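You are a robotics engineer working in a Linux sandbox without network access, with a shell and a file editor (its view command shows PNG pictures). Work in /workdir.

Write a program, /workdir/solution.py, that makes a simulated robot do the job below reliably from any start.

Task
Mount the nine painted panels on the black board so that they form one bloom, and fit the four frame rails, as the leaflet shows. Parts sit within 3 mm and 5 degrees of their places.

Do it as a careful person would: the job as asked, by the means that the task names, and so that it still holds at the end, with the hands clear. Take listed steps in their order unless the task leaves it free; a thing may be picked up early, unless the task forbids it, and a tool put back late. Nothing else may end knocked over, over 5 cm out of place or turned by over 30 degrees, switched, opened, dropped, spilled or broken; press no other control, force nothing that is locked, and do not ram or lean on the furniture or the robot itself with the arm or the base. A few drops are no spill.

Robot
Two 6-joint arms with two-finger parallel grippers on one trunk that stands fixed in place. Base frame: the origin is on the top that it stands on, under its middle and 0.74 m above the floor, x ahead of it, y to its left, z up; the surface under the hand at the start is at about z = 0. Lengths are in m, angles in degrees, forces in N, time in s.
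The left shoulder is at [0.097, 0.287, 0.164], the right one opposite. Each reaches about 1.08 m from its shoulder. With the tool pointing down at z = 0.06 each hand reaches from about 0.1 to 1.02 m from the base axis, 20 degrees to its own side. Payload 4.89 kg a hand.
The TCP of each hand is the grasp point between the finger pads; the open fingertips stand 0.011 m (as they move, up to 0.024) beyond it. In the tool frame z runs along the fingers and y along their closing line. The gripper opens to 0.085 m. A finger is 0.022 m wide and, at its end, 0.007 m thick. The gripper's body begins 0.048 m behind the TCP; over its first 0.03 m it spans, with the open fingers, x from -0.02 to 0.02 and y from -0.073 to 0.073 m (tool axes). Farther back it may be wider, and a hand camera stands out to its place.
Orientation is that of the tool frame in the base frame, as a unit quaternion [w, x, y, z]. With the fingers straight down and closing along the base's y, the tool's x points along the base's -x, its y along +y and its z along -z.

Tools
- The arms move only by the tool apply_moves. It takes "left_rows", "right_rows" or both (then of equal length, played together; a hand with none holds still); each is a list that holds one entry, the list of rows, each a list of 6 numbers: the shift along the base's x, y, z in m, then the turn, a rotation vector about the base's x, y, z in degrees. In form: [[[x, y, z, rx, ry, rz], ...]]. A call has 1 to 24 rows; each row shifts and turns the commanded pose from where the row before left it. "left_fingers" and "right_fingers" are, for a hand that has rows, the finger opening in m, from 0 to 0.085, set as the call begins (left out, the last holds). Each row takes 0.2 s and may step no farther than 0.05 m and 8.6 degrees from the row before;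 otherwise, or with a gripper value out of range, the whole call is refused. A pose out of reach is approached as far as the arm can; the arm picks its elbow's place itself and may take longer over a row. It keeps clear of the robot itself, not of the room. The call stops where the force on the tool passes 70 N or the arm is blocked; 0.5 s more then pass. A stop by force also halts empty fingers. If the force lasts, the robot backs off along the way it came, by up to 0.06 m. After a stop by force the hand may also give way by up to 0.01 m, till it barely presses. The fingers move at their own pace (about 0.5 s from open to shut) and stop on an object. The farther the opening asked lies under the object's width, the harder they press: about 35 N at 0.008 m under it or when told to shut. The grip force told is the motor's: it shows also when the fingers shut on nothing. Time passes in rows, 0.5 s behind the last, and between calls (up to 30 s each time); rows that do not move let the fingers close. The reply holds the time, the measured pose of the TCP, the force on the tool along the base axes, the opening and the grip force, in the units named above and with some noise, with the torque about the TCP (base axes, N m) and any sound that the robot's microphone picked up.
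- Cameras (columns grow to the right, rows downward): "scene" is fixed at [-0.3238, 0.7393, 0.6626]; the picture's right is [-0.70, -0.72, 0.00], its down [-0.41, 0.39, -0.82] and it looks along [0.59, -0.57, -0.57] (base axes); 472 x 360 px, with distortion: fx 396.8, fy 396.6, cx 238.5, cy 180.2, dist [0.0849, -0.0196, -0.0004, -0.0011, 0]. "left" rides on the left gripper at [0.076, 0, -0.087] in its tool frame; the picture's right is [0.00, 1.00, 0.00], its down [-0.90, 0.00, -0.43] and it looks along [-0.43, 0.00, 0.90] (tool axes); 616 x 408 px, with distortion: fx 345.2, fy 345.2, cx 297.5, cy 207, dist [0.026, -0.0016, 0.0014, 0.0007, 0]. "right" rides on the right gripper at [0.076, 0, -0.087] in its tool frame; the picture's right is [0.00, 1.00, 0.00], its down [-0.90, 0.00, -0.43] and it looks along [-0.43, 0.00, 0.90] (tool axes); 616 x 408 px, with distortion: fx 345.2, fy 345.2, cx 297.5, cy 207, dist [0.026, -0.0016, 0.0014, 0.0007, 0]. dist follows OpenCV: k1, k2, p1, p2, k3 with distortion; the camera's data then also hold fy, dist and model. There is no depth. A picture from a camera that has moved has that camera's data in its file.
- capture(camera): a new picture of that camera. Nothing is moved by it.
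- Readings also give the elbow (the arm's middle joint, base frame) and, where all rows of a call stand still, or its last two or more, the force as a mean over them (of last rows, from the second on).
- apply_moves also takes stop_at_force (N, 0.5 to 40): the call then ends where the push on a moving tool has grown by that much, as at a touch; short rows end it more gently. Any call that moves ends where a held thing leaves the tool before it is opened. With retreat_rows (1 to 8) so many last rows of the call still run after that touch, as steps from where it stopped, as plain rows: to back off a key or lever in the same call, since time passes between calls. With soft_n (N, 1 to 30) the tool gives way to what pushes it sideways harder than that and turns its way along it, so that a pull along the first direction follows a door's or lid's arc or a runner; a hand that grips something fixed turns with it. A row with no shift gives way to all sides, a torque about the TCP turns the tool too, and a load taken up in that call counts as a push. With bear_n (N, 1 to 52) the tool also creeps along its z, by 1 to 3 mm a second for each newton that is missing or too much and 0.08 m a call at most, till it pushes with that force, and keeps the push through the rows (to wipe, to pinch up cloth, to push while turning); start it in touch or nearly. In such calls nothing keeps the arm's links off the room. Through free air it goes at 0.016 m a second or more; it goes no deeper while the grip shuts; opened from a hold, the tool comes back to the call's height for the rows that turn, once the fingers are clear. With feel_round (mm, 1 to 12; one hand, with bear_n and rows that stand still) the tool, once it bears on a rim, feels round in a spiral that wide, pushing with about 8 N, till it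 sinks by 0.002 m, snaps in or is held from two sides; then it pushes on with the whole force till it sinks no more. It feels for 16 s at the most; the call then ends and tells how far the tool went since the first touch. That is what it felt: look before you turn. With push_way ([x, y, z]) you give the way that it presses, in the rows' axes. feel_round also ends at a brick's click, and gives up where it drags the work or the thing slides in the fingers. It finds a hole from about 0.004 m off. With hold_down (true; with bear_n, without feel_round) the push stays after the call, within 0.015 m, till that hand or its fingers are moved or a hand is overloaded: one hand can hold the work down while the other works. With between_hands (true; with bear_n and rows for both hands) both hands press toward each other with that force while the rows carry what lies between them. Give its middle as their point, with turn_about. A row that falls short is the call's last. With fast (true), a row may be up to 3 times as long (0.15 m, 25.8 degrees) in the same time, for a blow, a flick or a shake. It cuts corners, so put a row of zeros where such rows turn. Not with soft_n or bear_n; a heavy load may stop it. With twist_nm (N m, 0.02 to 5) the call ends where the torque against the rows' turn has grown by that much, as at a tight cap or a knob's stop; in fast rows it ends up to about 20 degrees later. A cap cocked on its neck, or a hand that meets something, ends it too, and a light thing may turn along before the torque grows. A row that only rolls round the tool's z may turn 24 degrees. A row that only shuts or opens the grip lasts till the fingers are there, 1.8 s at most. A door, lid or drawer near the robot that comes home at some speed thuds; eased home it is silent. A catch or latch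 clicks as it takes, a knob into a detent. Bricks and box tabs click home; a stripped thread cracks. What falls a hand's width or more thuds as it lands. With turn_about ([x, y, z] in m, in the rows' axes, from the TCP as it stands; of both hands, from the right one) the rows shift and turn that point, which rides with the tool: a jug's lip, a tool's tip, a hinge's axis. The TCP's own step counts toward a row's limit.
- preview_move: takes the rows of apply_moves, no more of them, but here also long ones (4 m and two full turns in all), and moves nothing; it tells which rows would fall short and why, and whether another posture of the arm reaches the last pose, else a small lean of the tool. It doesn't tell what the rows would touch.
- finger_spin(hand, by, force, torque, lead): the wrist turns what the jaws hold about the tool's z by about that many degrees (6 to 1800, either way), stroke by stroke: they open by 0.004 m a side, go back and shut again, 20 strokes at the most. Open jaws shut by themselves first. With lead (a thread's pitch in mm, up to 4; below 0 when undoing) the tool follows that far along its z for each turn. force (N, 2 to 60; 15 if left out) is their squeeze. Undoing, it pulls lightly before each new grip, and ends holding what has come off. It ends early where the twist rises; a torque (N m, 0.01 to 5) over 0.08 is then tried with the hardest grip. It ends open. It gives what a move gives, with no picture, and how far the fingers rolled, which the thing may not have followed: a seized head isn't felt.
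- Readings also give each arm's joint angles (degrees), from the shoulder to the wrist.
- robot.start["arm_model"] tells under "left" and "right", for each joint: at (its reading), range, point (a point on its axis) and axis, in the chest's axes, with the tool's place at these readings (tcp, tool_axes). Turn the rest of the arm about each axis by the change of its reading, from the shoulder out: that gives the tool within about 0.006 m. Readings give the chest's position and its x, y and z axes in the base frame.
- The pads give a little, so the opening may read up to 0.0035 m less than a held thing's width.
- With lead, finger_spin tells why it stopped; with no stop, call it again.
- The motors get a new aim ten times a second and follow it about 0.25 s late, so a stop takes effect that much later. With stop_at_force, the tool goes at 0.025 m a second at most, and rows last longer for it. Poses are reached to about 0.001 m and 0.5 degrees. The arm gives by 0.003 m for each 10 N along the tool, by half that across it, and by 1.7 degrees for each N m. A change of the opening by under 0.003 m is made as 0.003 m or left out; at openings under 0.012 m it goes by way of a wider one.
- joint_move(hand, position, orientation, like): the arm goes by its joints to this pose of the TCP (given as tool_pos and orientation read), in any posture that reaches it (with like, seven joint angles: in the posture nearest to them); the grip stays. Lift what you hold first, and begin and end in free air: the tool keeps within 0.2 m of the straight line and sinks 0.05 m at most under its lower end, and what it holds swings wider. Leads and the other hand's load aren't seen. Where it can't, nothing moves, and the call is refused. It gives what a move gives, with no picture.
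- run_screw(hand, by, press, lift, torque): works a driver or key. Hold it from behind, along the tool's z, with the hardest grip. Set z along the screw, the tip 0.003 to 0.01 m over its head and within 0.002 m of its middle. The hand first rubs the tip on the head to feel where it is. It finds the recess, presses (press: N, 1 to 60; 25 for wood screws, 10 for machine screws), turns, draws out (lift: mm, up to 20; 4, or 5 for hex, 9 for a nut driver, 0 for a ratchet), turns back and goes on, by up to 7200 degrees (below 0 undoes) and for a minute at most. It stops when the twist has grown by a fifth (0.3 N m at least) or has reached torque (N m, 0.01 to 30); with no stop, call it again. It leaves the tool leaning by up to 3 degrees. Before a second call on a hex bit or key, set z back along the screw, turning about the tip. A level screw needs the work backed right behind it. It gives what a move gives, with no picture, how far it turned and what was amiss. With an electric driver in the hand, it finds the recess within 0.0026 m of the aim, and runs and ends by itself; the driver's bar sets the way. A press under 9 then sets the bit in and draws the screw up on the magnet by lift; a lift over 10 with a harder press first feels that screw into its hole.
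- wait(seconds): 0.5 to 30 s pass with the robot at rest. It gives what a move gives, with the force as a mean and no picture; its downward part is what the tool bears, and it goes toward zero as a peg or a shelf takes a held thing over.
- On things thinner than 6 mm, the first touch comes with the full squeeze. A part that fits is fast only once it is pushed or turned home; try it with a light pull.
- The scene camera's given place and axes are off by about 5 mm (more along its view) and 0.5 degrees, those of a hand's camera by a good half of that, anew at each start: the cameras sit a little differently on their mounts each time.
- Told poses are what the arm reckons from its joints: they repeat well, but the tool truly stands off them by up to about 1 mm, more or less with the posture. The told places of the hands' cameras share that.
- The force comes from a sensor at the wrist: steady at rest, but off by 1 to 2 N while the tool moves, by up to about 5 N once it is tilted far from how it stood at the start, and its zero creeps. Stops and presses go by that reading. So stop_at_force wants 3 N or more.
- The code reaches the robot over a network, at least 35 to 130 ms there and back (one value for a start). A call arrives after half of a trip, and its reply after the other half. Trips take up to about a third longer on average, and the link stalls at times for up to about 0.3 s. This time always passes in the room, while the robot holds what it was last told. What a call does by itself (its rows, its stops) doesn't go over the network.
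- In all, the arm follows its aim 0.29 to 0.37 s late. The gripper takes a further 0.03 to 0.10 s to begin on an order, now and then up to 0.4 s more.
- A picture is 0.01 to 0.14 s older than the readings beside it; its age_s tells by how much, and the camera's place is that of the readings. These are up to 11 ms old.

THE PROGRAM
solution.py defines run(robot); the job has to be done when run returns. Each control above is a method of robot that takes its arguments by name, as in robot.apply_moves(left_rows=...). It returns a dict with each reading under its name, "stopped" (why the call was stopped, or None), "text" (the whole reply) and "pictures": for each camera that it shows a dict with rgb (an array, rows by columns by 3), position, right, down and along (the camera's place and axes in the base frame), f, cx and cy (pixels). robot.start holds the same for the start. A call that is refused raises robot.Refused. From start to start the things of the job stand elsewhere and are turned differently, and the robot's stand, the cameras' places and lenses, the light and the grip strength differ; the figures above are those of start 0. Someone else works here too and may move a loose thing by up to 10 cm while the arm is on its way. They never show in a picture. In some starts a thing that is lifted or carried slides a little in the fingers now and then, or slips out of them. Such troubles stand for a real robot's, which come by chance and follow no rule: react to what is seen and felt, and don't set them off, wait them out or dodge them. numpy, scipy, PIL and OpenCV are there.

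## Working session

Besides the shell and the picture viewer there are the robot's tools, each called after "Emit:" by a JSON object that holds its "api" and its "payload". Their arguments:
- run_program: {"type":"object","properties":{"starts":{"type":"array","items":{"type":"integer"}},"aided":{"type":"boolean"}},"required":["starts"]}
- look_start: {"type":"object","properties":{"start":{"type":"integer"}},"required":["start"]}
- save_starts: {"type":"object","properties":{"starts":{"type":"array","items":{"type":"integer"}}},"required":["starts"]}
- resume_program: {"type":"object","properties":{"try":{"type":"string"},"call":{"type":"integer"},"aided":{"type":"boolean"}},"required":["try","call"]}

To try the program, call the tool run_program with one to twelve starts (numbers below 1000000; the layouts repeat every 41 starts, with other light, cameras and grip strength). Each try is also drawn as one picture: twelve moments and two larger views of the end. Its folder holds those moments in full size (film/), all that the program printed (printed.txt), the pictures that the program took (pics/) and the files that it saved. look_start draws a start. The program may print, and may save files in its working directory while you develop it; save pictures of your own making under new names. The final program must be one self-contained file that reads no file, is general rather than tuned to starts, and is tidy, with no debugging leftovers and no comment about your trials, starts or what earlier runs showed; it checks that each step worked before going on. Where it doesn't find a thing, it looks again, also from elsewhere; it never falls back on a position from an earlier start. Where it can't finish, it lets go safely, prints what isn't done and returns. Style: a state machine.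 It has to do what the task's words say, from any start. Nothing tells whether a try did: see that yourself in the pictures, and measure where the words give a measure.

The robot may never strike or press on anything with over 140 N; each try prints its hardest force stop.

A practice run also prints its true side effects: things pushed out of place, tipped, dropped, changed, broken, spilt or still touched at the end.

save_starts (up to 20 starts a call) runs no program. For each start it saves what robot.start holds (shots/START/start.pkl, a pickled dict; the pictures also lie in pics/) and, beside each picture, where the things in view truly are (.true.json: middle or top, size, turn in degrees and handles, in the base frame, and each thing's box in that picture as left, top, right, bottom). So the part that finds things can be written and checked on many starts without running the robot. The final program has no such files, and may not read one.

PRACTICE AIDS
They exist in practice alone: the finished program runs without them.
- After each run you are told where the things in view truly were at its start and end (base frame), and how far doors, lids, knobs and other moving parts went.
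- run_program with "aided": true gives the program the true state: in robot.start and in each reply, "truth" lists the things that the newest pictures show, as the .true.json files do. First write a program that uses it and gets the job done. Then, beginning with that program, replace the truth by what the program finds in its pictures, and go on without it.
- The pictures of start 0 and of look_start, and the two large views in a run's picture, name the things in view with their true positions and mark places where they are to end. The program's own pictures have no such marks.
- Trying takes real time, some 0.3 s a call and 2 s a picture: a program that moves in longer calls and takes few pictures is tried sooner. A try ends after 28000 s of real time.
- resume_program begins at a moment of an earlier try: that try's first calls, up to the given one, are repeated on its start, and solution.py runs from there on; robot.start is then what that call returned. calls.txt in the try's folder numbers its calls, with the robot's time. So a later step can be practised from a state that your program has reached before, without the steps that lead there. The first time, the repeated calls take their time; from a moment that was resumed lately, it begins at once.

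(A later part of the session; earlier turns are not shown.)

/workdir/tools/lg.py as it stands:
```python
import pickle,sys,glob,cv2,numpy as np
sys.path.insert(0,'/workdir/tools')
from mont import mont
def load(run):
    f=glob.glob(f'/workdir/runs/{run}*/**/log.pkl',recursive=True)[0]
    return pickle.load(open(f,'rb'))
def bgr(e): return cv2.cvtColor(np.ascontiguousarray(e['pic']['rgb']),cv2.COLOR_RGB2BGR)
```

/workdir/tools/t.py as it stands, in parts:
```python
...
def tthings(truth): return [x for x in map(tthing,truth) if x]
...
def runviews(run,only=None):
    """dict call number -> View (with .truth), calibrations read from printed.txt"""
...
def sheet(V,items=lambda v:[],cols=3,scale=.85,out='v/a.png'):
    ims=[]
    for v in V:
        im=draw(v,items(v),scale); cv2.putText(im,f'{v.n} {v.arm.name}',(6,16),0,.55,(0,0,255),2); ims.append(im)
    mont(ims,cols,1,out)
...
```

```bash
cd /workdir && cat src/g_grasps.py
```

```text
# ---------------------------------------------------------------- choosing grasps

HOVER = 0.075                           # how far over a grasp the hand stops to look
# On the way down to a part: the play between it and each finger, the fingers' gap to other things, and the cost.
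FINGER_PLAYS = ((0.011, 0.0018, 0), (0.007, 0.0018, 0.6), (0.004, 0.0018, 1), (0.002, 0.0003, 12))
RELEASE_PLAY = 0.002
EARLY_RELEASES = (0.0, 0.003, 0.0055)   # above the seat, where neighbours leave the fingers no room
TILTS = range(-50, 51, 10)


@dataclass(eq=False)
class Grasp:
    tool: np.ndarray                    # in the part's frame
    width: float
    cost: float


@dataclass(eq=False)
class Pick:
    opening: float                      # of the fingers on the way down
    way_out: np.ndarray                 # level shift that takes the part from under an overhang
    cost: float


@dataclass(eq=False)
class Transfer:
    """One move of one part: to its seat, or to a spot on the table."""
    arm: Arm
    part: Thing
    grasp: Grasp
    pick: Pick
    goal: np.ndarray                    # in the board frame if there is a seat
    seat: Seat = None
    release: float = 0.0


def grasps_of(model):
    """Grasps from above, tilted about the closing line. They cost more if the camera sees neither end."""
    if model.patterned:
        sides, overlaps, offsets = (0, 90, 180, 270), (0.0145, 0.011), (0, 0.007, -0.007)
    else:
        sides, overlaps, offsets = (0, 180), (0.0145, 0.0095), 0.011 * np.arange(-7, 8)
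    grasps = []
    for side, overlap, offset, tilt in itertools.product(sides, overlaps, offsets, TILTS):
        length, width = 2 * model.half[:2][::1 if side % 180 == 0 else -1]
        tool = pose(turn=(0, tilt, 0)) @ POINTING_DOWN
        grip = np.array([offset, 0, model.half[2] - overlap / 3])
        to_tip = (2 * overlap / 3 - 0.011 * abs(tool[0, 2])) / -tool[2, 2]
        tool = shifted(tool, grip + (to_tip - tip_reach(width)) * tool[:3, 2])
        ends = apply(inverse(tool @ CAMERA_MOUNT), grid((-length / 2, length / 2), (0,), model.half[2:]))
        unseen = np.abs(ends[:, 1] / ends[:, 2]).min() > 0.44
        cost = abs(tilt) / 10 + (overlaps[0] - overlap) / 0.006 + 7 * abs(offset) / length + 4 * unseen
        grasps.append(Grasp(pose(turn=side * UP) @ tool, width, cost))
    return grasps


def way_back(tool):
    """The way back along the fingers, for each metre that it rises."""
    return tool[:3, 2] / tool[2, 2]


def tightness(gaps):
    """A cost for small gaps between the capsules, which stand a little proud of the robot."""
    return np.where(gaps > -0.004, np.maximum(0, 0.012 - gaps) / 0.004, np.inf)


class Planner:
    """Decides which arm takes a part, how, and by way of which spot on the table if one grasp won't do."""

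    def __init__(self, hands, scene):
        self.hands, self.scene = hands, scene
        self.grasps = {model: grasps_of(model) for model in dict.fromkeys(seat.model for seat in scene.seats)}
        self.refused = []               # (arm, tool pose) that the robot has turned down
        self.cut_off = []               # (arm, tool pose) with no clear way to it at present

    def strain(self, arm, tools):
        """A cost for coming down on each pose: near the arm's limits or the other arm; infinite out of reach."""
        hovers, other = shifted(tools, HOVER * UP), self.hands.other(arm)
        joints = arm.solve(tools)[0]
        room = np.minimum(arm.room(tools), arm.room(hovers))
        costs = np.maximum(0, 45 - joints[:, 2]) / 15 + np.maximum(0, np.abs(joints[:, 5]) - 140) / 20 + tightness(room)
        for shunned_arm, shunned in self.refused + self.cut_off:
            shift, turn = gap_between(shunned, tools)
            costs[(shift < 0.02) & (turn < 7) & (shunned_arm is arm)] = np.inf
        good = np.isfinite(costs)
        if good.any():
            costs[good] += np.min([0.5 * index + tightness(arm.gap_to(hovers[good], other.links(park)) / 3)
                                   for index, park in enumerate(self.hands.parks(other))], 0)
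        return costs

    def fits(self, arm, tool, way, openings, obstacles, margin):
        """Whether the hand can come down this way to a pose and work its fingers there."""
        tools = shifted(np.tile(tool, (7, 1, 1)), np.outer((0, 0.004, 0.009, 0.016, 0.028, 0.045, HOVER), way))
        return all(arm.clearance(tools, obstacles, opening).min() > margin for opening in openings)

    def pick(self, arm, part, grasp):
        """How a part can be taken with this grasp where it lies, or None."""
        tool, obstacles = part.frame @ grasp.tool, self.scene.obstacles(part)
        for play, margin, cost in FINGER_PLAYS:
            opening = min(grasp.width + 2 * play, MAX_OPENING)
            if self.fits(arm, tool, way_back(tool), (opening, grasp.width), obstacles, margin):
                way_out = self.way_out(arm, part, grasp, obstacles, margin)
                return None if way_out is None else Pick(opening, way_out, cost + norm(way_out) / 0.02)
        return None

    def way_out(self, arm, part, grasp, obstacles, margin):
        """The shortest level shift after which the part can be lifted, or None."""
        tool, overhangs = part.frame @ grasp.tool, self.scene.clock.solids()[:1] + self.scene.bases
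        column = np.vstack([part.points() + rise * UP for rise in np.arange(0.005, HOVER, 0.007)])
        load = apply(inverse(grasp.tool), part.model.edge_points)
        for length in (0, 0.006, 0.012, 0.018, 0.025, 0.035, 0.05, 0.07, 0.1):
            for shift in circle(length, 0, 24 if length else 1):
                if any(solid.distance(column + shift).min() < 0.003 for solid in overhangs):
                    continue
                if not self.fits(arm, shifted(tool, shift), UP, (grasp.width,), obstacles, margin):
                    continue
                start, end = shifted(tool, 0.002 * UP), shifted(tool, shift + 0.002 * UP)
                tools = np.concatenate([line(start, end, 0.004), line(end, shifted(end, 0.03 * UP), 0.005)])
                if not length or (arm.clearance(tools, obstacles, grasp.width, load).min() > 0.0015
                                  and np.isfinite(tightness(arm.room(tools))).all()):
                    return shift
        return None

    def release_at(self, arm, part, grasp, frame):
        """How far above its seat the part has to be let go, or None if the hand has no room there."""
        obstacles = self.scene.obstacles(part)
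        for release in EARLY_RELEASES:
            tool = shifted(frame @ grasp.tool, release * UP)
            if self.fits(arm, tool, UP, (grasp.width + 2 * RELEASE_PLAY, grasp.width), obstacles, 0.0003):
                return release
        return None

    def ranked(self, arm, model, frames):
        """Costs of all grasps at all of the part's poses; infinite where the arm can't reach."""
        grasps = self.grasps[model]
        costs = np.array([grasp.cost for grasp in grasps])
        for frame in frames:
            costs = costs + self.strain(arm, frame @ np.array([grasp.tool for grasp in grasps]))
        return costs

    def direct(self, part, seat):
        """The cheapest transfer of a part to a seat in one grasp, with its cost."""
        options = []
        for arm, place in itertools.product(self.hands.arms, seat.places):
            if arm.board is not None:
                frame = self.scene.board.frame @ place
                effort = sum(norm(f[:2, 3] - arm.shoulder[:2]) for f in (frame, part.frame))
                costs = self.ranked(arm, part.model, (part.frame, frame)) + effort + gap_between(part.frame, frame)[1] / 300
                options += [(cost, arm, place, grasp) for cost, grasp in zip(costs, self.grasps[part.model])]
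        best = None, np.inf
        for cost, arm, place, grasp in sorted(options, key=lambda option: option[0]):
            if cost >= best[1]:
                break
            release = self.release_at(arm, part, grasp, self.scene.board.frame @ place)
            pick = None if release is None else self.pick(arm, part, grasp)
            if pick is not None:
                cost += release / 0.011 + pick.cost
                if cost < best[1]:
                    best = Transfer(arm, part, grasp, pick, place, seat, release), cost
        return best

    def spots(self, part, near):
        """Poses on the table, round the board, with room for a part and the fingers; nearest first."""
        middle = self.scene.board.frame[:3, 3]
        places = grid(np.arange(0.14, 0.52, 0.03), middle[1] + np.arange(-0.36, 0.48, 0.03), (part.model.half[2],))
        places = places[np.argsort(norm(places - near))]
        yaws = np.arange(0, part.model.turn_range, 30.0)
        outline = part.model.edge_points[::3]
        solids = [solid for solid in self.scene.obstacles(part) if solid is not TABLE]
        for place in places:
            frames = flat_pose(*place, yaws)
            points = apply(frames, np.vstack([outline, outline + 0.025 * UP]))
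            gaps = np.min([solid.distance(points).min(1) for solid in solids], 0)
            yield from frames[gaps > 0.03]

    def spot_for(self, arm, part, grasp):
        """A free spot, near the hand, on which it can set down the part that it holds; or None."""
        frames = np.array(list(itertools.islice(self.spots(part, arm.pose[:3, 3]), 600))).reshape(-1, 4, 4)
        if len(frames):
            shift, turn = gap_between(arm.pose, frames @ grasp.tool)
            costs = self.strain(arm, frames @ grasp.tool) + shift / 0.1 + turn / 60
            for index in np.argsort(costs)[:min(30, np.isfinite(costs).sum())]:
                if self.release_at(arm, part, grasp, frames[index]) == 0:
                    return frames[index]
        return None

    def press_for(self, model, frame):
        """The arm, and the tool pose at which its shut fingertips touch the top of a part; or None."""
        tools = pose(turn=np.outer(np.repeat(range(0, 360, 45), 5), UP)) @ np.tile(
            pose(turn=np.outer(range(0, 41, 10), (0, 1, 0))), (8, 1, 1)) @ POINTING_DOWN
        leans = np.sqrt(np.maximum(0, 1 - tools[:, 2, 2] ** 2))
        tips = frame[:3, 3] + (model.half[2] + 0.011 * leans)[:, None] * UP
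        tools = shifted(tools, tips - tip_reach(0) * tools[:, :3, 2])
        costs = np.array([self.strain(arm, tools) + 6 * leans + gap_between(arm.pose, tools)[1] / 90
                          + norm(tips - arm.pose[:3, 3]) / 0.2 + (np.inf if arm.board is None else 0)
                          for arm in self.hands.arms])
        side, index = np.unravel_index(costs.argmin(), costs.shape)
        return (self.hands.arms[side], tools[index]) if np.isfinite(costs.min()) else None

    def by_way_of_table(self, part, seat=None, near=None, shunned=None):
        """A transfer to a free spot from which the part can go to its seat, with the cost of both moves."""
        grasps = self.grasps[part.model]
        picks = {}
        for arm in self.hands.arms:
            costs = self.ranked(arm, part.model, [part.frame])
            for index in np.argsort(costs)[:np.isfinite(costs).sum()]:
                pick = self.pick(arm, part, grasps[index])
                if pick is not None:
                    picks[arm, index] = costs[index] + pick.cost, pick
                if sum(key[0] is arm for key in picks) >= 24:
                    break
        best = None, np.inf
        if not picks:
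            return best
        onward = self.onward_grasps(part, seat)
        near = (part.frame[:3, 3] + self.scene.board.frame[:3, 3]) / 2 if near is None else near
        for count, frame in enumerate(self.spots(part, near)):
            if best[0] is not None and count > 150:
                break
            if shunned is not None and norm(frame[:3, 3] - shunned) < 0.06:
                continue
            there = self.cheapest(frame, grasps, {key: cost for key, (cost, _) in picks.items()})
            cost = there[1] + self.cheapest(frame, grasps, onward)[1] + norm(frame[:3, 3] - near) / 0.15
            if cost < best[1] and self.release_at(there[0][0], part, grasps[there[0][1]], frame) == 0:
                arm, index = there[0]
                best = Transfer(arm, part, grasps[index], picks[arm, index][1], frame), cost
        return best

    def onward_grasps(self, part, seat):
        """Costs, by arm and grasp, of the grasps that would do at the seat."""
        grasps, result = self.grasps[part.model], {}
        for arm, place in itertools.product(self.hands.arms, seat.places):
            if arm.board is not None:
                frame = self.scene.board.frame @ place
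                costs = self.ranked(arm, part.model, [frame])
                order = np.argsort(costs)[:np.isfinite(costs).sum()]
                usable = (index for index in order if self.release_at(arm, part, grasps[index], frame) is not None)
                for index in itertools.islice(usable, 12):
                    result[arm, index] = min(costs[index], result.get((arm, index), np.inf))
        return result

    def cheapest(self, frame, grasps, costs):
        """Of the (arm, grasp index) keys, the cheapest that reaches a part at this pose, with its cost."""
        best = None, np.inf
        for arm in self.hands.arms:
            keys = [key for key in costs if key[0] is arm]
            if keys:
                tools = frame @ np.array([grasps[index].tool for _, index in keys])
                totals = [costs[key] for key in keys] + self.strain(arm, tools)
                if totals.min() < best[1]:
                    best = keys[totals.argmin()], totals.min()
        return best

    def stops(self, transfer):
        """The tool poses at which the part is taken and set down, and those at which the hand hovers before."""
        goal = transfer.goal if transfer.seat is None else self.scene.board.frame @ transfer.goal
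        tools = np.array([transfer.part.frame, goal]) @ transfer.grasp.tool
        return tools, shifted(tools, HOVER * np.array([way_back(tools[0]), UP]))

    def plan(self, part, seat):
        """The best next transfer to which there is a clear way, or None."""
        self.cut_off = []
        for _ in range(12):
            transfer = self.best_transfer(part, seat)
            if transfer is None:
                break
            tools, hovers = self.stops(transfer)
            if self.hands.way_for(transfer.arm, hovers, transfer.pick.opening) is not None:
                return transfer
            gets_to_part = self.hands.way_for(transfer.arm, hovers[:1], transfer.pick.opening) is not None
            self.cut_off.append((transfer.arm, tools[int(gets_to_part)]))
        return None

    def best_transfer(self, part, seat):
        """The next transfer that brings a part towards its seat, be it of a neighbour that is in the way."""
        transfer, cost = self.direct(part, seat)
        if cost > 7:
            relay, relay_cost = self.by_way_of_table(part, seat)
            if relay_cost + 4 < cost:
                transfer = relay
        if transfer is not None:
            return transfer
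        gap = lambda other: min(solid.distance(other.points()).min() for solid in part.solids())
        seat_gap = lambda other: norm(other.points() - (self.scene.board.frame @ seat.places[0])[:3, 3]).min() - 0.04
        neighbours = [other for other in self.scene.loose() if other is not part and not other.missing]
        for other in sorted(neighbours, key=lambda other: min(gap(other), seat_gap(other))):
            if min(gap(other), seat_gap(other)) < 0.04:
                its_seat = next(each for each in self.scene.seats if each.model is other.model and each.part is None)
                transfer, _ = self.by_way_of_table(other, its_seat, other.frame[:3, 3], other.frame[:3, 3])
                if transfer is not None:
                    return transfer
        return None
```

```bash
cd /workdir && cat src/h_job.py
```

```text
# ---------------------------------------------------------------- the state machine

SQUEEZE = 0.011                         # the fingers are told to shut this far under a part's width
TRIES_PER_SEAT, MISSES_PER_GRASP, PRESSES_PER_TRY, MOST_SETBACKS = 8, 3, 2, 40
SEATED_BESIDE, SEATED_ABOVE = 0.0025, 0.0022


def seat_error(model, frame, seat_frames):
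    """How far a part's corners are, at the most, beside and above those of its seat."""
    corners = grid(*np.c_[-model.half, model.half])
    errors = [apply(frame, corners) - apply(seat_frame, corners) for seat_frame in seat_frames]
    error = min(errors, key=lambda error: norm(error).max())
    return norm(error[:, :2]).max(), error[:, 2].max()


class Job:
    """Each state is a method that does one step, checks it, and returns the next state."""

    def __init__(self, robot):
        arms = [Arm(name, robot.start) for name in ("left", "right")]
        self.robot = robot
        self.scene = Scene(arms)
        self.hands = Hands(robot, arms, self.scene)
        self.planner = Planner(self.hands, self.scene)
        self.seat = self.part = self.transfer = None
        self.first_grip = self.grip = None      # the held part's pose in the tool frame: as taken, and now
        self.aim = None                         # the tool pose that has the held part at its goal
        self.watcher = None                     # the arm that stands over the seat, if any
        self.checked = []                       # the seats seen filled since a part was last touched
        self.misses = self.presses = self.setbacks = 0

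    def run(self):
        state = self.rise
        while state is not None:
            try:
                state = state()
            except (Setback, self.robot.Refused) as trouble:
                print(f"{state.__name__}: {trouble}")
                self.setbacks += 1
                given_up = state == self.finish or self.setbacks > MOST_SETBACKS + 3
                state = None if given_up else self.let_go if state in (self.lift, self.recover) else self.recover
        undone = [seat.name for seat in self.scene.seats if seat.part is None]
        print("Not done: " + ", ".join(undone) if undone else "All panels and rails are seated.")

    # Finding things

    def rise(self):
        for arm in self.hands.arms:
            self.hands.move_straight(arm, at_height(arm.pose, max(arm.pose[2, 3], TALLEST + 0.05)), MAX_OPENING)
        return self.find_board

    def find_board(self):
        """Looks along the table for the board, and for the leaflet that stands behind it."""
        scene = self.scene
        for x, y in ((0.3, 0.2), (0.3, -0.05), (0.3, 0.45), (0.3, 0.7), (0.3, -0.3)) * 2:
            if scene.board.missing:
                self.observe(np.array([x, y, 0]), 0.45)
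        if scene.board.missing:
            print("The board is nowhere to be seen.")
            return self.finish
        for side in (0, 0.12, -0.12) * 4:
            if scene.leaflet.missing:
                self.observe(scene.board.frame[:3, 3] + [0.18, side, 0], 0.47)
        if scene.leaflet.missing:
            print("The leaflet is nowhere to be seen, so the hands can't come down safely.")
            return self.finish
        return self.calibrate

    def calibrate(self):
        for arm in self.hands.arms[::-1]:
            if arm.board is None:
                for view in self.hands.calibrate(arm):
                    self.scene.observe(view)
        return self.survey

    def survey(self):
        """Looks past the rails for the clock face, and round the board till all parts are found."""
        middle = self.scene.board.frame[:3, 3]
        for aside in (-0.37, -0.44, -0.37, -0.44):
            if self.scene.clock.missing:
                self.observe(middle + (0, aside, 0), 0.36)
        for offset in ((0, -0.3), (0, 0.3), (-0.2, 0.12), (0.17, 0.28), (-0.17, 0.38), (-0.16, -0.2), (0.13, -0.25)):
            if (offset[1] > 0) in [part.model.patterned for part in self.scene.loose() if part.missing]:
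                self.observe(middle + (*offset, 0), 0.36)
        return self.choose

    def observe(self, target, distance):
        view = self.hands.look_at(target, distance)
        if view is not None:
            self.scene.observe(view)

    def seek(self):
        """Looks for a missing part: round where it was, then all round the board."""
        part, middle = self.part, self.scene.board.frame[:3, 3]
        places = middle + grid((0, -0.19, 0.17), (-0.38, -0.24, -0.08, 0.08, 0.26, 0.42), (0,))
        if part.frame is None:
            places = places[np.argsort(places[:, 1] * (-1 if part.model.patterned else 1), kind="stable")]
        else:
            last = part.frame[:3, 3] * [1, 1, 0]
            places = np.vstack([last, last, last + circle(0.08, 0, 4), places[np.argsort(norm(places - last))]])
        for place in places:
            self.observe(place, 0.25 + part.model.half[0])
            if not part.missing:
                return self.choose
        self.seat.tries += 3
        raise Setback(f"{part.model.name} is nowhere to be seen")

    # Taking a part

    def seat_frames(self, seat):
        return [self.scene.board.frame @ place for place in seat.places]

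    def choose(self):
        """Takes the next empty seat in the leaflet's order, and a part for it; one that has tumbled goes first."""
        empty = [seat for seat in self.scene.seats if seat.part is None]
        if not empty:
            return self.inspect
        due = [seat for seat in empty if seat.step == empty[0].step and seat.tries < TRIES_PER_SEAT]
        if not due or self.setbacks > MOST_SETBACKS:
            return self.finish

        def urgency(pair):
            seat, part = pair
            distance = 9 if part.frame is None else norm(part.frame[:3, 3] - self.seat_frames(seat)[0][:3, 3])
            return seat.tries // 3, not part.tumbled, seat.rank, distance

        pairs = [(seat, part) for seat in due for part in self.scene.loose() if part.model is seat.model]
        self.seat, self.part = min(pairs, key=urgency)
        if self.part.missing:
            return self.seek
        self.seat.tries += 1
        beside, _ = seat_error(self.part.model, self.part.frame, self.seat_frames(self.seat))
        return self.verify if beside < 0.004 and self.presses < PRESSES_PER_TRY else self.plan

    def plan(self):
        self.transfer = self.planner.plan(self.part, self.seat)
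        if self.transfer is None:
            self.part.missing = True
            self.seat.tries += 2
            raise Setback(f"no way to take {self.part.model.name} to its seat")
        return self.approach

    def approach(self):
        """Brings the hand over the part and looks whether it is still there."""
        hands, transfer = self.hands, self.transfer
        arm, part, opening = transfer.arm, transfer.part, transfer.pick.opening
        if arm.board is not None:
            self.scene.set_board(arm.board)
        planned = part.frame
        tools, hovers = self.planner.stops(transfer)
        hands.make_way(arm, hovers, opening)
        start, legs = arm.pose, []
        for tool, hover in zip(tools, hovers):
            legs += hands.route(arm, start, hover, hands.other(arm).pose, opening) or [hover[None]]
            if not hands.in_reach(arm, legs + [tool[None]]):
                self.planner.refused.append((arm, tool))
                return self.plan
            start = hover
        hands.travel(arm, hovers[0], opening)
        view = hands.look(arm)
        self.scene.observe(view)
        if not part.missing:
            self.scene.confirm(view, part)
        if part.missing:
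            return self.choose
        shift, turn = gap_between(planned, part.frame)
        pick = self.planner.pick(arm, part, transfer.grasp)
        if shift > 0.02 or turn > 12 or pick is None or pick.cost > transfer.pick.cost + 6:
            return self.choose
        transfer.pick = pick
        return self.grasp

    def grasp(self):
        hands, transfer = self.hands, self.transfer
        arm, part = transfer.arm, transfer.part
        tool = part.frame @ transfer.grasp.tool
        above, near = shifted(tool, 0.045 * way_back(tool)), shifted(tool, 0.026 * way_back(tool))
        hands.follow(arm, [line(arm.pose, above), line(above, near)], transfer.pick.opening)
        if hands.feel_towards(arm, tool, 7, 0.006):
            raise Setback(f"the fingers met something on the way down to {part.model.name}")
        hands.set_fingers(arm, transfer.grasp.width - SQUEEZE)
        if not self.holds():
            raise Setback(f"the fingers did not close on {part.model.name}")
        self.scene.held, self.misses, self.presses, self.checked, hands.viewed = part, 0, 0, [], []
        self.first_grip = self.grip = inverse(arm.pose) @ part.frame
        return self.lift

    def holds(self):
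        return -0.0055 < self.transfer.arm.opening - self.transfer.grasp.width < 0.003

    def check_hold(self):
        if not self.holds():
            raise Setback(f"{self.transfer.part.model.name} has left the fingers")

    def load(self):
        return apply(self.grip, self.transfer.part.model.edge_points)

    def raised(self, tool):
        """The tool pose straight above this one at which the held part is carried; a long one may droop."""
        height = CLOCK_HEIGHTS[1] + 0.008 + 0.17 * self.transfer.part.model.half[0]
        return shifted(tool, (height - apply(tool, self.load())[:, 2].min()) * UP)

    def lift(self):
        arm, way_out = self.transfer.arm, self.transfer.pick.way_out
        if norm(way_out) > 0:
            self.hands.move_straight(arm, shifted(arm.pose, 0.0025 * UP))
            if self.hands.feel_towards(arm, shifted(arm.pose, way_out), 8):
                raise Setback("the part met something on its way out")
        self.hands.move_straight(arm, self.raised(arm.pose))
        self.check_hold()
        return self.carry

    # Setting it in

    def goal_frame(self):
        transfer = self.transfer
        return transfer.goal if transfer.seat is None else self.scene.board.frame @ transfer.goal

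    def held_grasp(self):
        return Grasp(inverse(self.grip), self.transfer.grasp.width, 0)

    def carry(self):
        self.hands.travel(self.transfer.arm, self.raised(self.goal_frame() @ inverse(self.grip)), load=self.load())
        self.check_hold()
        return self.align

    def measure_grip(self):
        """Looks where the part now sits in the fingers; tells whether it has moved much."""
        part, before = self.transfer.part, self.grip
        view = self.hands.look(self.transfer.arm)
        self.check_hold()
        grip, score = find_in_hand(view, part.model, self.first_grip, self.grip)
        if score < 0.35:
            raise Setback(f"what the hand holds doesn't look like {part.model.name}")
        self.grip = grip
        shift, turn = gap_between(before, grip)
        return shift > 0.004 or turn > 5

    def align(self):
        """Measures the part in the hand and brings it just over its goal."""
        hands, transfer = self.hands, self.transfer
        arm, seat = transfer.arm, transfer.seat
        has_moved = self.measure_grip()
        release = self.planner.release_at(arm, transfer.part, self.held_grasp(), self.goal_frame())
        self.aim = self.goal_frame() @ inverse(self.grip)
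        if has_moved:
            self.misses += 1
            hands.move_straight(arm, self.raised(arm.pose))
        if seat is not None and seat.step == LAST_STEP:
            self.aim = shifted(self.aim, rotate(self.scene.board.frame, 0.0005 * seat.outward))
        if np.isinf(self.planner.strain(arm, self.aim[None])[0]) and gap_between(self.first_grip, self.grip)[1] > 2:
            raise Setback(f"{transfer.part.model.name} has swung too far in the fingers")
        hands.move_straight(arm, self.raised(self.aim))
        if has_moved and self.misses <= MISSES_PER_GRASP:
            return self.align
        transfer.release = EARLY_RELEASES[-1] if release is None else release
        hands.move_straight(arm, shifted(self.aim, (0.015 if transfer.part.model.patterned else 0.027) * UP))
        return self.insert

    def insert(self):
        """Lowers the part by feel. A rail that catches with one end swings in the fingers, and twists the hand."""
        arm, release = self.transfer.arm, self.transfer.release
        torque = arm.torque
        self.hands.feel_towards(arm, shifted(self.aim, (release or -0.0015) * UP), 10, 0.003)
        self.check_hold()
        if self.transfer.seat is None:
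            return self.release
        return self.work_in if self.stands_high() or norm(arm.torque - torque) > 0.11 else self.check_entry

    def stands_high(self):
        return self.transfer.arm.pose[2, 3] - self.aim[2, 3] > self.transfer.release + 0.002

    def work_in(self):
        """Feels round with a part that has caught; it may catch again lower down."""
        for _ in range(3):
            self.hands.feel_round(self.transfer.arm)
            self.check_hold()
            if not self.stands_high():
                break
        return self.check_entry

    def check_entry(self):
        """Looks whether the part is far enough in to be let go."""
        arm, part, seat = self.transfer.arm, self.transfer.part, self.transfer.seat
        self.measure_grip()
        beside, above = seat_error(part.model, arm.pose @ self.grip, [self.goal_frame()])
        if beside < 0.003 and above < seat.entry - 0.0018:
            return self.release
        self.misses += 1
        if self.misses > MISSES_PER_GRASP:
            raise Setback(f"{part.model.name} won't go in")
        self.hands.move_straight(arm, self.raised(arm.pose))
        return self.align

    def release(self):
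        """Lets the part go; a rail is first pushed outward against its pins, to leave the others room."""
        hands, transfer = self.hands, self.transfer
        arm, part = transfer.arm, transfer.part
        if transfer.seat is not None and transfer.seat.outward is not None:
            push = rotate(self.scene.board.frame, 0.002 * transfer.seat.outward)
            hands.play(arm, rows_along(arm.pose, shifted(arm.pose, push)[None]))
        hands.set_fingers(arm, transfer.grasp.width + 2 * RELEASE_PLAY + 0.0005)
        part.frame, part.tumbled, part.detail = self.goal_frame(), transfer.seat is not None, 0
        self.scene.held = None
        hands.move_straight(arm, shifted(arm.pose, 0.03 * UP))
        hands.move_straight(arm, shifted(arm.pose, (HOVER - 0.03) * UP), MAX_OPENING)
        if transfer.seat is None:
            return self.choose
        self.watcher = arm
        return self.verify

    def sits(self, view, part, seat):
        """Whether the picture shows the part in its seat. If it shows it elsewhere, that is noted."""
        frames = self.seat_frames(seat)
        nearest = min(frames, key=lambda frame: gap_between(frame, part.frame)[1])
        frame, score = self.scene.fit_in_seat(view, part, nearest)
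        beside, above = seat_error(part.model, frame, frames)
        if score > FOUND:
            part.note(frame, view)
        return score > STILL_THERE and beside < SEATED_BESIDE and above < SEATED_ABOVE

    def verify(self):
        """Looks whether the part sits in its seat, and again from elsewhere if it seems not to."""
        part, seat = self.part, self.seat
        part.missing = True
        for count in range(3):
            if self.watcher is None:
                view = self.hands.look_at(self.seat_frames(seat)[0][:3, 3], 0.17 + part.model.half[0])
            else:
                view, self.watcher = self.hands.look(self.watcher), None
            if view is None:
                break
            if self.sits(view, part, seat):
                seat.part, part.tumbled, part.missing, self.presses = part, False, False, 0
                self.checked.append(seat)
                self.scene.observe(view)
                return self.choose
            if not part.missing and count > 0:
                break
        print(f"{part.model.name} doesn't sit in its seat")
        part.tumbled = True
        self.presses += 1
        beside, above = seat_error(part.model, part.frame, self.seat_frames(seat))
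        on_seat = not part.missing and beside < 0.004 and above < seat.entry + 0.003
        return self.press if on_seat and self.presses <= PRESSES_PER_TRY else self.choose

    def press(self):
        """Works a part that stands proud of its seat down with the shut fingertips."""
        hands, seat_frame = self.hands, self.seat_frames(self.seat)[0]
        choice = self.planner.press_for(self.part.model, seat_frame)
        if choice is None:
            return self.choose
        arm, tool = choice
        hands.travel(arm, shifted(tool, 0.05 * UP), 0.0)
        hands.move_straight(arm, shifted(tool, (self.seat.entry + 0.005) * UP))
        hands.feel_towards(arm, shifted(tool, -0.003 * UP), 5, 0.003)
        hands.feel_round(arm)
        hands.move_straight(arm, shifted(tool, HOVER * UP))
        self.checked = []
        return self.verify

    def inspect(self):
        """Looks over the finished work, and closer at what seems amiss. The short rails sit if the long ones do."""
        doubtful = [seat for seat in self.scene.seats if seat not in self.checked and seat.step != LAST_STEP - 1]
        for _ in range(2):
            places = [self.seat_frames(seat)[0][:3, 3] for seat in doubtful]
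            view = self.hands.look_at(np.mean(places, 0), 0.3) if places else None
            if view is None:
                return self.finish
            self.checked += [seat for seat in doubtful if self.sits(view, seat.part, seat)]
            doubtful = [seat for seat in doubtful if seat not in self.checked]
        if not doubtful:
            return self.finish
        self.seat = doubtful[0]
        self.part, self.seat.part = self.seat.part, None
        return self.verify

    # After a setback

    def recover(self):
        """Takes a part that is still held to a free spot on the table."""
        transfer = self.transfer
        if self.scene.held is None or transfer.seat is None or not self.holds():
            return self.let_go
        self.hands.move_straight(transfer.arm, self.raised(transfer.arm.pose))
        spot = self.planner.spot_for(transfer.arm, transfer.part, self.held_grasp())
        if spot is not None:
            transfer.goal, transfer.seat = spot, None
            return self.carry
        spot = self.planner.spot_for(transfer.arm, transfer.part, transfer.grasp)
        if spot is not None:
            self.hands.travel(transfer.arm, self.raised(spot @ transfer.grasp.tool), load=self.load())
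        return self.let_go

    def let_go(self):
        """Lowers what is held till it rests, opens the fingers, and gets the hands clear."""
        hands, part = self.hands, self.scene.held
        if part is not None:
            arm = self.transfer.arm
            if self.holds():
                fingertips = apply(arm.pose, hand_balls(arm.opening)[0])[:, 2].min()
                hands.feel_towards(arm, shifted(arm.pose, (0.006 - fingertips) * UP), 12, 0.003)
            part.frame, part.tumbled, self.scene.held = arm.pose @ self.grip, True, None
        if self.transfer is not None:
            arm = self.transfer.arm
            self.transfer.part.missing = self.transfer.part in self.scene.loose()
            if arm.opening < self.transfer.grasp.width + 2 * RELEASE_PLAY:
                hands.set_fingers(arm, self.transfer.grasp.width + 2 * RELEASE_PLAY + 0.0005)
        for arm in hands.arms:
            if arm.pose[2, 3] < HOVER + 0.02:
                hands.move_straight(arm, at_height(arm.pose, HOVER + 0.03))
        self.transfer = self.watcher = None
        return self.find_board if self.scene.leaflet.missing else self.choose

    def finish(self):
        for arm in self.hands.arms:
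            if arm.pose[2, 3] < 0.2:
                self.hands.park(arm)
        return None


def run(robot):
    Job(robot).run()
```

```bash
cd /workdir && cat tools/dev.py tools/build.py tools/tr.sh tools/ed.py; cat tools/t.py; cat tools/replay.py; cat tools/calls.py
```

```text
# ================= dev wrapper
import pickle, time as _time, traceback, functools
np.set_printoptions(precision=3, suppress=True, linewidth=170)
def mm(v): return np.round(np.asarray(v) * 1000, 1)
import builtins as _b
_out = []
def print(*a, **k): _out.append(' '.join(map(str, a)))
class Rec:
    def __init__(s, robot):
        s._r = robot; s.Refused = robot.Refused; s.start = robot.start; s.log = []; s.n = 0; s.truth = None; s.t = 0
    def __getattr__(s, name):
        def call(**kw):
            s.n += 1
            r = getattr(s._r, name)(**kw)
            e = {k: v for k, v in r.items() if k != 'pictures'}
            if r.get('pictures'):
                e['pictures'] = {c: {k: (cv2.imencode('.png', np.asarray(v))[1] if k == 'rgb' else v) for k, v in p.items()} for c, p in r['pictures'].items()}
            if name == 'capture': s.truth = r.get('truth')
            s.t = r.get('time', s.t)
            s.log.append((name, kw, e))
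            if name == 'preview_move' and 'every row is in reach' not in r['text']: print('   PREVIEW', s.n, r['text'][:260])
            if r.get('stopped') and 'changed by as much' not in r['stopped'] and 'it sank' not in r['stopped']: print('   STOP', s.n, r['stopped'][:160])
            return r
        return call
def _true(job, part, frame):
    if not job.robot.truth: return ''
    kind = 'painted panel' if part.model.patterned else part.model.name.replace(' rail', ' frame rail')
    ts = [t for t in job.robot.truth if t['name'] == kind and (not part.model.patterned or np.allclose(t['size'][1::-1], 2 * part.model.half[:2], atol=6e-4))]
    if not ts: return 'notruth'
    t = min(ts, key=lambda t: norm(t['centre'] - frame[:3, 3])); R = part.model.turn_range
    return f"err {((frame[:3,3]-t['centre'])*1000).round(1)} {(yaw_of(frame)-t['yaw']-(90 if part.model.patterned else 0)+R/2)%R-R/2:.1f} tilt {tilt_of(frame):.1f}/{t['tilt']}"
def _trace(name):
    f = getattr(Job, name)
    @functools.wraps(f)
    def g(s):
        n0, c0 = s.robot.n, _time.process_time(); g0 = s.grip
        nxt = f(s); T = s.transfer; info = ''
        if name in ('find_board', 'calibrate', 'survey', 'seek'):
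            info = 'missing ' + ','.join(t.model.name for t in [s.scene.board, s.scene.leaflet, s.scene.clock] + s.scene.parts if t.missing)
        if name == 'find_board' and s.robot.truth and not s.scene.leaflet.missing: info += ' leaflet ' + str([mm(s.scene.leaflet.frame[:2,3] - t['centre'][:2]) for t in s.robot.truth if t['name'] == 'framing leaflet'])
        if name == 'calibrate': info += ''.join(f"\n      {a.name} {(inverse(CAMERA_MOUNT)@a.mount)[:3,3]*1000} {turn_between(np.eye(4),inverse(CAMERA_MOUNT)@a.mount)} " + ('none' if a.board is None else f"{a.board[:3,3]*1000} {turn_between(np.eye(4),a.board)}") for a in s.hands.arms)
        if name == 'choose' and s.seat: info = f"{s.seat.name} try {s.seat.tries}"
        if name == 'plan': info = f"{T.arm.name} {T.part.model.name} at {T.part.frame[:3,3]} w {T.grasp.width:.3f} tilt {np.degrees(np.arccos(-T.grasp.tool[2,2])):.0f} cost {T.grasp.cost:.1f} open {T.pick.opening:.3f} out {norm(T.pick.way_out):.3f} rel {T.release} {'SEAT' if T.seat else 'RELAY '+str(T.goal[:3,3])}"
        if name == 'approach': info = _true(s, T.part, T.part.frame)
        if name == 'verify': info = s.seat.name + ' ' + _true(s, s.part, s.part.frame) + ' ' + getattr(s, 'dbg', '')
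        if name in ('insert', 'work_in'): info = f'dz {mm(T.arm.pose[2,3]-s.aim[2,3])} calls {s.robot.n-n0} F {T.arm.force}'
        if name == 'grasp': info = f"w {T.arm.opening:.4f} F {T.arm.force}"
        if name in ('align', 'check_entry') and g0 is not None:
            info = f"slid {mm(s.grip[:3,3]-g0[:3,3])} {turn_between(g0,s.grip).round(1)} rel {T.release} " + (getattr(s, 'dbg', '') + ' ' + _true(s, T.part, s._held) if name == 'check_entry' else _true(s, T.part, s._held))
        s.dbg = ''
        if name not in ('lift', 'carry', 'release', 'rise') or nxt == s.recover: print(f"{n0:4d} {s.robot.t:5.0f}s cpu{_time.process_time()-c0:4.1f} {name}>{nxt and nxt.__name__} {info}")
        return nxt
    setattr(Job, name, g)
for _n in [n for n, f in vars(Job).items() if callable(f) and f.__code__.co_argcount == 1 and n not in ('run', 'goal_frame', 'holds', 'load', 'check_hold', 'held_grasp', 'measure_grip', 'stands_high')]: _trace(_n)
_se = seat_error
def seat_error(part, frame, seats):
    r = _se(part, frame, seats); d = inverse(_job.scene.board.frame); _job.dbg = f"| off {mm((d@frame)[:3,3]-(d@seats[0])[:3,3])} {turn_between(seats[0],frame).round(1)} max {r[0]*1000:.1f} {r[1]*1000:.1f}"
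    return r
_fh = find_in_hand
def find_in_hand(view, *a):
    r = _fh(view, *a); _job._held = view.tool @ r[0]
    return r
def run(robot):
    global _job
    rec = Rec(robot); _job = Job(rec)
    try: _job.run()
    except Exception: print(traceback.format_exc()); _b.print(traceback.format_exc()[-600:])
    open('trace.txt', 'w').write('\n'.join(_out) + '\n')
    _b.print(rec.n, 'calls', rec.t, 's; misses', sum('check_entry>align' in l for l in _out), 'presses', sum('press>' in l for l in _out), '|', ' / '.join(l[:90] for l in _out if not l.startswith(' ') and not l[:1].isdigit())[:700])
    st = dict(robot.start)
    pickle.dump((st, rec.log), open('log.pkl', 'wb'))
import glob,sys,os,base64,textwrap
def source():
    s=''.join(open(f).read() for f in sorted(glob.glob('/workdir/src/*.py')))
    b=base64.b64encode(open('/workdir/v/bloom.webp','rb').read()).decode() if os.path.exists('/workdir/v/bloom.webp') else ''
    return s.replace('@BLOOM@','\n'.join(textwrap.wrap(b,116)))
if __name__=='__main__':
    s=source(); open('/workdir/tools/sol.py','w').write(s)
    if 'dev' in sys.argv: s+=open('/workdir/tools/dev.py').read()
    if 'lib' not in sys.argv: open('/workdir/solution.py','w').write(s)
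#!/bin/bash
# compact trace: tools/tr.sh run [from] [to]
awk -v a=${2:-0} -v b=${3:-99999} '{n=$1+0; if ($0 ~ /^ *[0-9]+ +[0-9]+s/) cur=n; if (cur>=a && cur<=b) print}' runs/$1*/trace.txt | sed -e 's/  */ /g' -e 's/\[ /[/g' -e 's/ \]/]/g' -e 's/ cpu 0\.[0-9]//' | grep -v 'choose>plan' | cut -c1-${W:-170}
def sub(f,*pairs):
    p='/workdir/src/'+f if not f.startswith('tools') else '/workdir/'+f
    import glob; p=glob.glob(p+'*')[0]; s=open(p).read()
    for a,b in zip(pairs[::2],pairs[1::2]):
        assert s.count(a)==1,(s.count(a),a)
        s=s.replace(a,b)
    open(p,'w').write(s)
def block(f,start,end,new):
    """replace from the line starting with start up to (not including) the line starting with end"""
    import glob; p=glob.glob(('/workdir/src/'+f if not f.startswith('tools') else '/workdir/'+f)+'*')[0]; s=open(p).read()
    assert s.count(start)==1,(s.count(start),start); i=s.index(start); j=s.index(end,i+1) if end else len(s)
    open(p,'w').write(s[:i]+new+s[j:])
import sys; sys.path.insert(0,'/workdir/tools')
import build; open('/workdir/tools/sol.py','w').write(build.source())
from sol import *
from lg import load,bgr,mont
import pickle,json,glob,time,re
np.set_printoptions(precision=3,suppress=True,linewidth=170)
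def start(k): return pickle.load(open(f'/workdir/shots/{k}/start.pkl','rb'))
def draw(view,items,scale=1.5,mask=True,others=()):
    im=cv2.cvtColor((view.rgb*view.balance).clip(0,255).astype(np.uint8),cv2.COLOR_RGB2BGR)
    im=cv2.resize(im,None,fx=scale,fy=scale,interpolation=cv2.INTER_CUBIC)
    if mask:
        c,_=cv2.findContours(cv2.resize(view.clear,None,fx=scale,fy=scale).round().astype(np.uint8),cv2.RETR_LIST,cv2.CHAIN_APPROX_SIMPLE); cv2.drawContours(im,c,-1,(0,255,255),1)
    for it in items:
        m,f=it[:2]; ch=unhidden(view,m,f,others)[1]; ch=ch[edge_weights(m,eyes_in(view,f[None]))[0,ch]>0]
        for u in view.project(m.edge_points[ch],f):
            if np.abs(u).max()<5000: cv2.circle(im,tuple(np.round(((u+.5)*scale-.5)*16).astype(int)),14,(255,0,255),-1,cv2.LINE_AA,4)
        if len(it)>2:
            u=view.project(np.zeros((1,3)),f)[0]*scale
            if np.abs(u).max()<5000: cv2.putText(im,it[2],tuple(u.astype(int)),0,.45,(0,0,0),3); cv2.putText(im,it[2],tuple(u.astype(int)),0,.45,(255,255,255),1)
    return im
SIZES={(round(w*1000),round(d*1000)):(r,c) for r,(x,d) in enumerate(ROWS) for c,(y,w) in enumerate(COLUMNS)}
def tpanel(t): return SIZES[round(t['size'][0]*1000),round(t['size'][1]*1000)],flat_pose(*t['centre'],t['yaw']+90)
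PAN,SHORT,LONG=kit_models(); BOARD,CLOCK,LEAF=board_model(),clock_model(),leaflet_model()
def tthing(t):
    n=t['name']; c=t['centre']
    if n=='painted panel': rc,f=tpanel(t); return PAN[rc],f
    if n=='short frame rail': return SHORT,flat_pose(*c,t['yaw'])
    if n=='long frame rail': return LONG,flat_pose(*c,t['yaw'])
    if n=='back board': return BOARD,flat_pose(c[0],c[1],0,t['yaw']+90)
    if n=='poured clock face': return CLOCK,flat_pose(c[0],c[1],0,0)
    if n=='framing leaflet': return LEAF,flat_pose(c[0],c[1],0,t['yaw']+90)
def tthings(truth): return [x for x in map(tthing,truth) if x]
def views(run,k,cal=None):
    L=load(run); arms={h:Arm(h,start(k)) for h in('left','right')}; V=[]
    if cal: arms['left'].correction,arms['left'].board=pickle.load(open(cal,'rb'))
    for e in L:
        a=arms[e['cam']]; a.opening=e.get('opening',.085); v=View(e['pic'],a); tc=v.table_colour()
        if tc is not None: v.balance=np.float32(TABLE_RGB/tc)
        V.append(v)
    return L,V
def unpack(e):
    e=dict(e)
    if 'pictures' in e: e['pictures']={c:{k:(cv2.imdecode(v,1) if k=='rgb' else v) for k,v in p.items()} for c,p in e['pictures'].items()}
    return e
def runviews(run,only=None):
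    """dict call number -> View (with .truth), calibrations read from printed.txt"""
    d=glob.glob(f'/workdir/runs/{run}*')[0]; st,log=pickle.load(open(d+'/log.pkl','rb')); arms={h:Arm(h,st) for h in('left','right')}
    for l in open(d+('/trace.txt' if run>'012' else '/printed.txt')):
        m=re.match(r'\s+(left|right) (\[.*)',l)
        if m and 'none' not in l:
            x=np.array(re.findall(r'-?\d+\.\d*',m[2]),float).reshape(4,3); arms[m[1]].mount=(CAMERA_MOUNT if run>'012' else arms[m[1]].mount)@pose(x[0]/1000,x[1]); arms[m[1]].board=pose(x[2]/1000,x[3])
    V={}
    for i,(name,kw,e) in enumerate(log,1):
        if 'left_tool_pos' in e:
            for a in arms.values(): a.read(e)
        if name=='capture' and (only is None or i in only):
            a=arms[kw['camera']]; o=arms['left' if a.name=='right' else 'right']
            v=View(unpack(e)['pictures'][a.name],a,np.concatenate([a.links()[:4],o.links(),POST]),0.8*np.r_[LINK_RADII[:4],LINK_RADII,POST_RADII]); tc=v.table_colour()
            if tc is not None: a.balance=TABLE_RGB/tc
            v.balance=np.float32(a.balance); v.truth=e.get('truth'); v.cam=camera_pose(e['pictures'][a.name]); v.tc=tc; v.n=i; V[i]=v
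    return V
def sheet(V,items=lambda v:[],cols=3,scale=.85,out='v/a.png'):
    ims=[]
    for v in V:
        im=draw(v,items(v),scale); cv2.putText(im,f'{v.n} {v.arm.name}',(6,16),0,.55,(0,0,255),2); ims.append(im)
    mont(ims,cols,1,out)
def plan_view(TT,label='',S=650,y0=None):
    b=[f for m,f in TT if m.name=='board'][0]; y0=b[1,3]+.55
    im=np.full((int(.85*S),int(1.15*S),3),235,np.uint8); px=lambda P:np.c_[(y0-P[:,1])*S,(.78-P[:,0])*S].round().astype(np.int32)
    for y in(.42,-.42): cv2.circle(im,tuple(px(np.array([[.06,y]]))[0]),int(.075*S),(90,90,90),-1)
    cv2.circle(im,tuple(px(np.zeros((1,2)))[0]),int(.045*S),(90,90,90),-1)
    for m,f in TT:
        for s in m.solids: cv2.polylines(im,[cv2.convexHull(px(s.at(f).corners))],True,(0,0,0),1)
        cv2.putText(im,m.name[-1] if m.patterned else m.name[0],tuple(px(f[None,:2,3])[0]+[-4,4]),0,.45,(0,0,255),1)
    cv2.putText(im,label,(5,20),0,.7,(255,0,0),2); return im
# replay a logged run through the current code up to call N (code must make the same calls); returns the Job
from t import *
import sol,os
class End(BaseException): pass
class Rep:
    class Refused(Exception): pass
    def __init__(s,run,n):
        s.start,s.log=pickle.load(open(glob.glob(f'/workdir/runs/{run}*')[0]+'/log.pkl','rb')); s.n=0; s.end=n
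    def __getattr__(s,name):
        if name.startswith('__'): raise AttributeError
        def call(**kw):
            if s.n>=s.end: raise End
            n,k,e=s.log[s.n]; s.n+=1
            if n!=name: print('DIVERGED',s.n,n,name); raise End
            return unpack(e)
        return call
def replay(run,n,cache=True):
    p=f'/tmp/job_{run}_{n}.pkl'
    if cache and os.path.exists(p): return pickle.load(open(p,'rb'))
    R=Rep(run,n); J=Job(R)
    try: J.run()
    except End: pass
    J.robot=J.hands.robot=None; pickle.dump(J,open(p,'wb')); return J
import sys,pickle,glob,numpy as np
np.set_printoptions(precision=1,suppress=True,linewidth=200)
st,log=pickle.load(open(glob.glob(f'/workdir/runs/{sys.argv[1]}*')[0]+'/log.pkl','rb'))
off=int(sys.argv[4]) if len(sys.argv)>4 else 0
for i in range(int(sys.argv[2]),int(sys.argv[3])+1):
    n,kw,e=log[i-1-off]
    h=next((k[:-5] for k in kw if k.endswith('_rows')),None)
    if n=='apply_moves':
        r=np.array(kw[h+'_rows'][0]); print(i,e['time'],h,len(r),r.sum(0)*[1e3,1e3,1e3,1,1,1],{k:(round(v,4) if isinstance(v,float) else v) for k,v in kw.items() if 'rows' not in k},'->',np.array(e[h+'_tool_pos'])*1e3,e[h+'_orientation'],'F',e[h+'_contact_force'],'T',e[h+'_ft_torque'],'w',e[h+'_width'],e[h+'_grasp_force'],(e['stopped'] or '')[:90],[l for l in e['text'].split('\n') if 'sound' in l or 'heard' in l])
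    else: print(i,n,e['text'][:150] if n=='preview_move' else '')
```

```bash
cd /workdir && ls runs/019_start21 runs/019_start21/* | head -50; cat runs/019_start21/printed.txt | tail -40; tail -60 solution.py
```

```text
runs/019_start21/calls.txt
runs/019_start21/film.png
runs/019_start21/log.pkl
runs/019_start21/printed.txt
runs/019_start21/solution.py
runs/019_start21/trace.txt

runs/019_start21:
calls.txt
film
film.png
log.pkl
pics
printed.txt
solution.py
trace.txt

runs/019_start21/film:
00_0s.png
01_7s.png
02_13s.png
03_19s.png
04_24s.png
05_30s.png
06_36s.png
07_42s.png
08_49s.png
09_54s.png
10_60s.png
11_61s.png

runs/019_start21/pics:
000_left.json
000_left.png
000_right.json
000_right.png
000_scene.json
000_scene.png
007_left.json
007_left.png
012_right.json
012_right.png
018_right.json
018_right.png
023_right.json
023_right.png
028_left.json
028_left.png
033_left.json
033_left.png
38 calls 60.6 s; misses 0 presses 0 | Not done: panel 1, panel 2, panel 3, panel 4, panel 5, panel 6, panel 7, panel 8, panel 9,
['   2    17s cpu 7.2 find_board>calibrate missing clock face,panel 9,short rail,short rail,long rail,long rail leaflet [array([-0.5, -0.6])]', '  10    61s cpu14.5 survey><lambda> missing short rail,long rail,long rail']
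            s.log.append((name, kw, e))
            if name == 'preview_move' and 'every row is in reach' not in r['text']: print('   PREVIEW', s.n, r['text'][:260])
            if r.get('stopped') and 'changed by as much' not in r['stopped'] and 'it sank' not in r['stopped']: print('   STOP', s.n, r['stopped'][:160])
            return r
        return call
def _true(job, part, frame):
    if not job.robot.truth: return ''
    kind = 'painted panel' if part.model.patterned else part.model.name.replace(' rail', ' frame rail')
    ts = [t for t in job.robot.truth if t['name'] == kind and (not part.model.patterned or np.allclose(t['size'][1::-1], 2 * part.model.half[:2], atol=6e-4))]
    if not ts: return 'notruth'
    t = min(ts, key=lambda t: norm(t['centre'] - frame[:3, 3])); R = part.model.turn_range
    return f"err {((frame[:3,3]-t['centre'])*1000).round(1)} {(yaw_of(frame)-t['yaw']-(90 if part.model.patterned else 0)+R/2)%R-R/2:.1f} tilt {tilt_of(frame):.1f}/{t['tilt']}"
def _trace(name):
    f = getattr(Job, name)
    @functools.wraps(f)
    def g(s):
        n0, c0 = s.robot.n, _time.process_time(); g0 = s.grip
        nxt = f(s); T = s.transfer; info = ''
        if name in ('find_board', 'calibrate', 'survey', 'seek'):
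            info = 'missing ' + ','.join(t.model.name for t in [s.scene.board, s.scene.leaflet, s.scene.clock] + s.scene.parts if t.missing)
        if name == 'find_board' and s.robot.truth and not s.scene.leaflet.missing: info += ' leaflet ' + str([mm(s.scene.leaflet.frame[:2,3] - t['centre'][:2]) for t in s.robot.truth if t['name'] == 'framing leaflet'])
        if name == 'calibrate': info += ''.join(f"\n      {a.name} {(inverse(CAMERA_MOUNT)@a.mount)[:3,3]*1000} {turn_between(np.eye(4),inverse(CAMERA_MOUNT)@a.mount)} " + ('none' if a.board is None else f"{a.board[:3,3]*1000} {turn_between(np.eye(4),a.board)}") for a in s.hands.arms)
        if name == 'choose' and s.seat: info = f"{s.seat.name} try {s.seat.tries}"
        if name == 'plan': info = f"{T.arm.name} {T.part.model.name} at {T.part.frame[:3,3]} w {T.grasp.width:.3f} tilt {np.degrees(np.arccos(-T.grasp.tool[2,2])):.0f} cost {T.grasp.cost:.1f} open {T.pick.opening:.3f} out {norm(T.pick.way_out):.3f} rel {T.release} {'SEAT' if T.seat else 'RELAY '+str(T.goal[:3,3])}"
        if name == 'approach': info = _true(s, T.part, T.part.frame)
        if name == 'verify': info = s.seat.name + ' ' + _true(s, s.part, s.part.frame) + ' ' + getattr(s, 'dbg', '')
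        if name in ('insert', 'work_in'): info = f'dz {mm(T.arm.pose[2,3]-s.aim[2,3])} calls {s.robot.n-n0} F {T.arm.force}'
        if name == 'grasp': info = f"w {T.arm.opening:.4f} F {T.arm.force}"
        if name in ('align', 'check_entry') and g0 is not None:
            info = f"slid {mm(s.grip[:3,3]-g0[:3,3])} {turn_between(g0,s.grip).round(1)} rel {T.release} " + (getattr(s, 'dbg', '') + ' ' + _true(s, T.part, s._held) if name == 'check_entry' else _true(s, T.part, s._held))
        s.dbg = ''
        if name not in ('lift', 'carry', 'release', 'rise') or nxt == s.recover: print(f"{n0:4d} {s.robot.t:5.0f}s cpu{_time.process_time()-c0:4.1f} {name}>{nxt and nxt.__name__} {info}")
        return nxt
    setattr(Job, name, g)
for _n in [n for n, f in vars(Job).items() if callable(f) and f.__code__.co_argcount == 1 and n not in ('run', 'goal_frame', 'holds', 'load', 'check_hold', 'held_grasp', 'measure_grip', 'stands_high')]: _trace(_n)
_se = seat_error
def seat_error(part, frame, seats):
    r = _se(part, frame, seats); d = inverse(_job.scene.board.frame); _job.dbg = f"| off {mm((d@frame)[:3,3]-(d@seats[0])[:3,3])} {turn_between(seats[0],frame).round(1)} max {r[0]*1000:.1f} {r[1]*1000:.1f}"
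    return r
_fh = find_in_hand
def find_in_hand(view, *a):
    r = _fh(view, *a); _job._held = view.tool @ r[0]
    return r
def run(robot):
    global _job
    rec = Rec(robot); _job = Job(rec)
    try: _job.run()
    except Exception: print(traceback.format_exc()); _b.print(traceback.format_exc()[-600:])
    open('trace.txt', 'w').write('\n'.join(_out) + '\n')
    _b.print(rec.n, 'calls', rec.t, 's; misses', sum('check_entry>align' in l for l in _out), 'presses', sum('press>' in l for l in _out), '|', ' / '.join(l[:90] for l in _out if not l.startswith(' ') and not l[:1].isdigit())[:700])
    st = dict(robot.start)
    pickle.dump((st, rec.log), open('log.pkl', 'wb'))
_run=run
def run(robot):
    Job.choose=lambda s: None
    def cal(s):
        for a in s.hands.arms[:0]: pass
        return s.survey
    cal.__name__='calibrate'; Job.calibrate=cal
    _run(robot); _b.print([l for l in _out if 'find_board' in l or 'survey' in l])
```

```bash
cd /workdir && python3 tools/build.py dev && cat > tools/x.py <<'EOF'
from t import *
import sys
run=sys.argv[1]
V=runviews(run)
sheet(list(V.values()),lambda v:[(m,f) for m,f in tthings(v.truth or []) if 'rail' in m.name or m.name=='clock face'],cols=3,scale=.9)
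EOF
cd tools && sed -i "s#out='v/a.png'#out='/workdir/v/a.png'#" t.py && python3 x.py 019_start21; cat ../runs/019_start1/trace.txt
```

```text
   2    33s cpu16.9 find_board>calibrate missing panel 9,long rail leaflet [array([-2.5, -0.1])]
survey: the left arm did not get through: out of reach
  38    71s cpu 0.0 recover>let_go 
  38    71s cpu 0.0 let_go><lambda> 
Not done: panel 1, panel 2, panel 3, panel 4, panel 5, panel 6, panel 7, panel 8, panel 9, left short rail, right short rail, far long rail, near long rail
```

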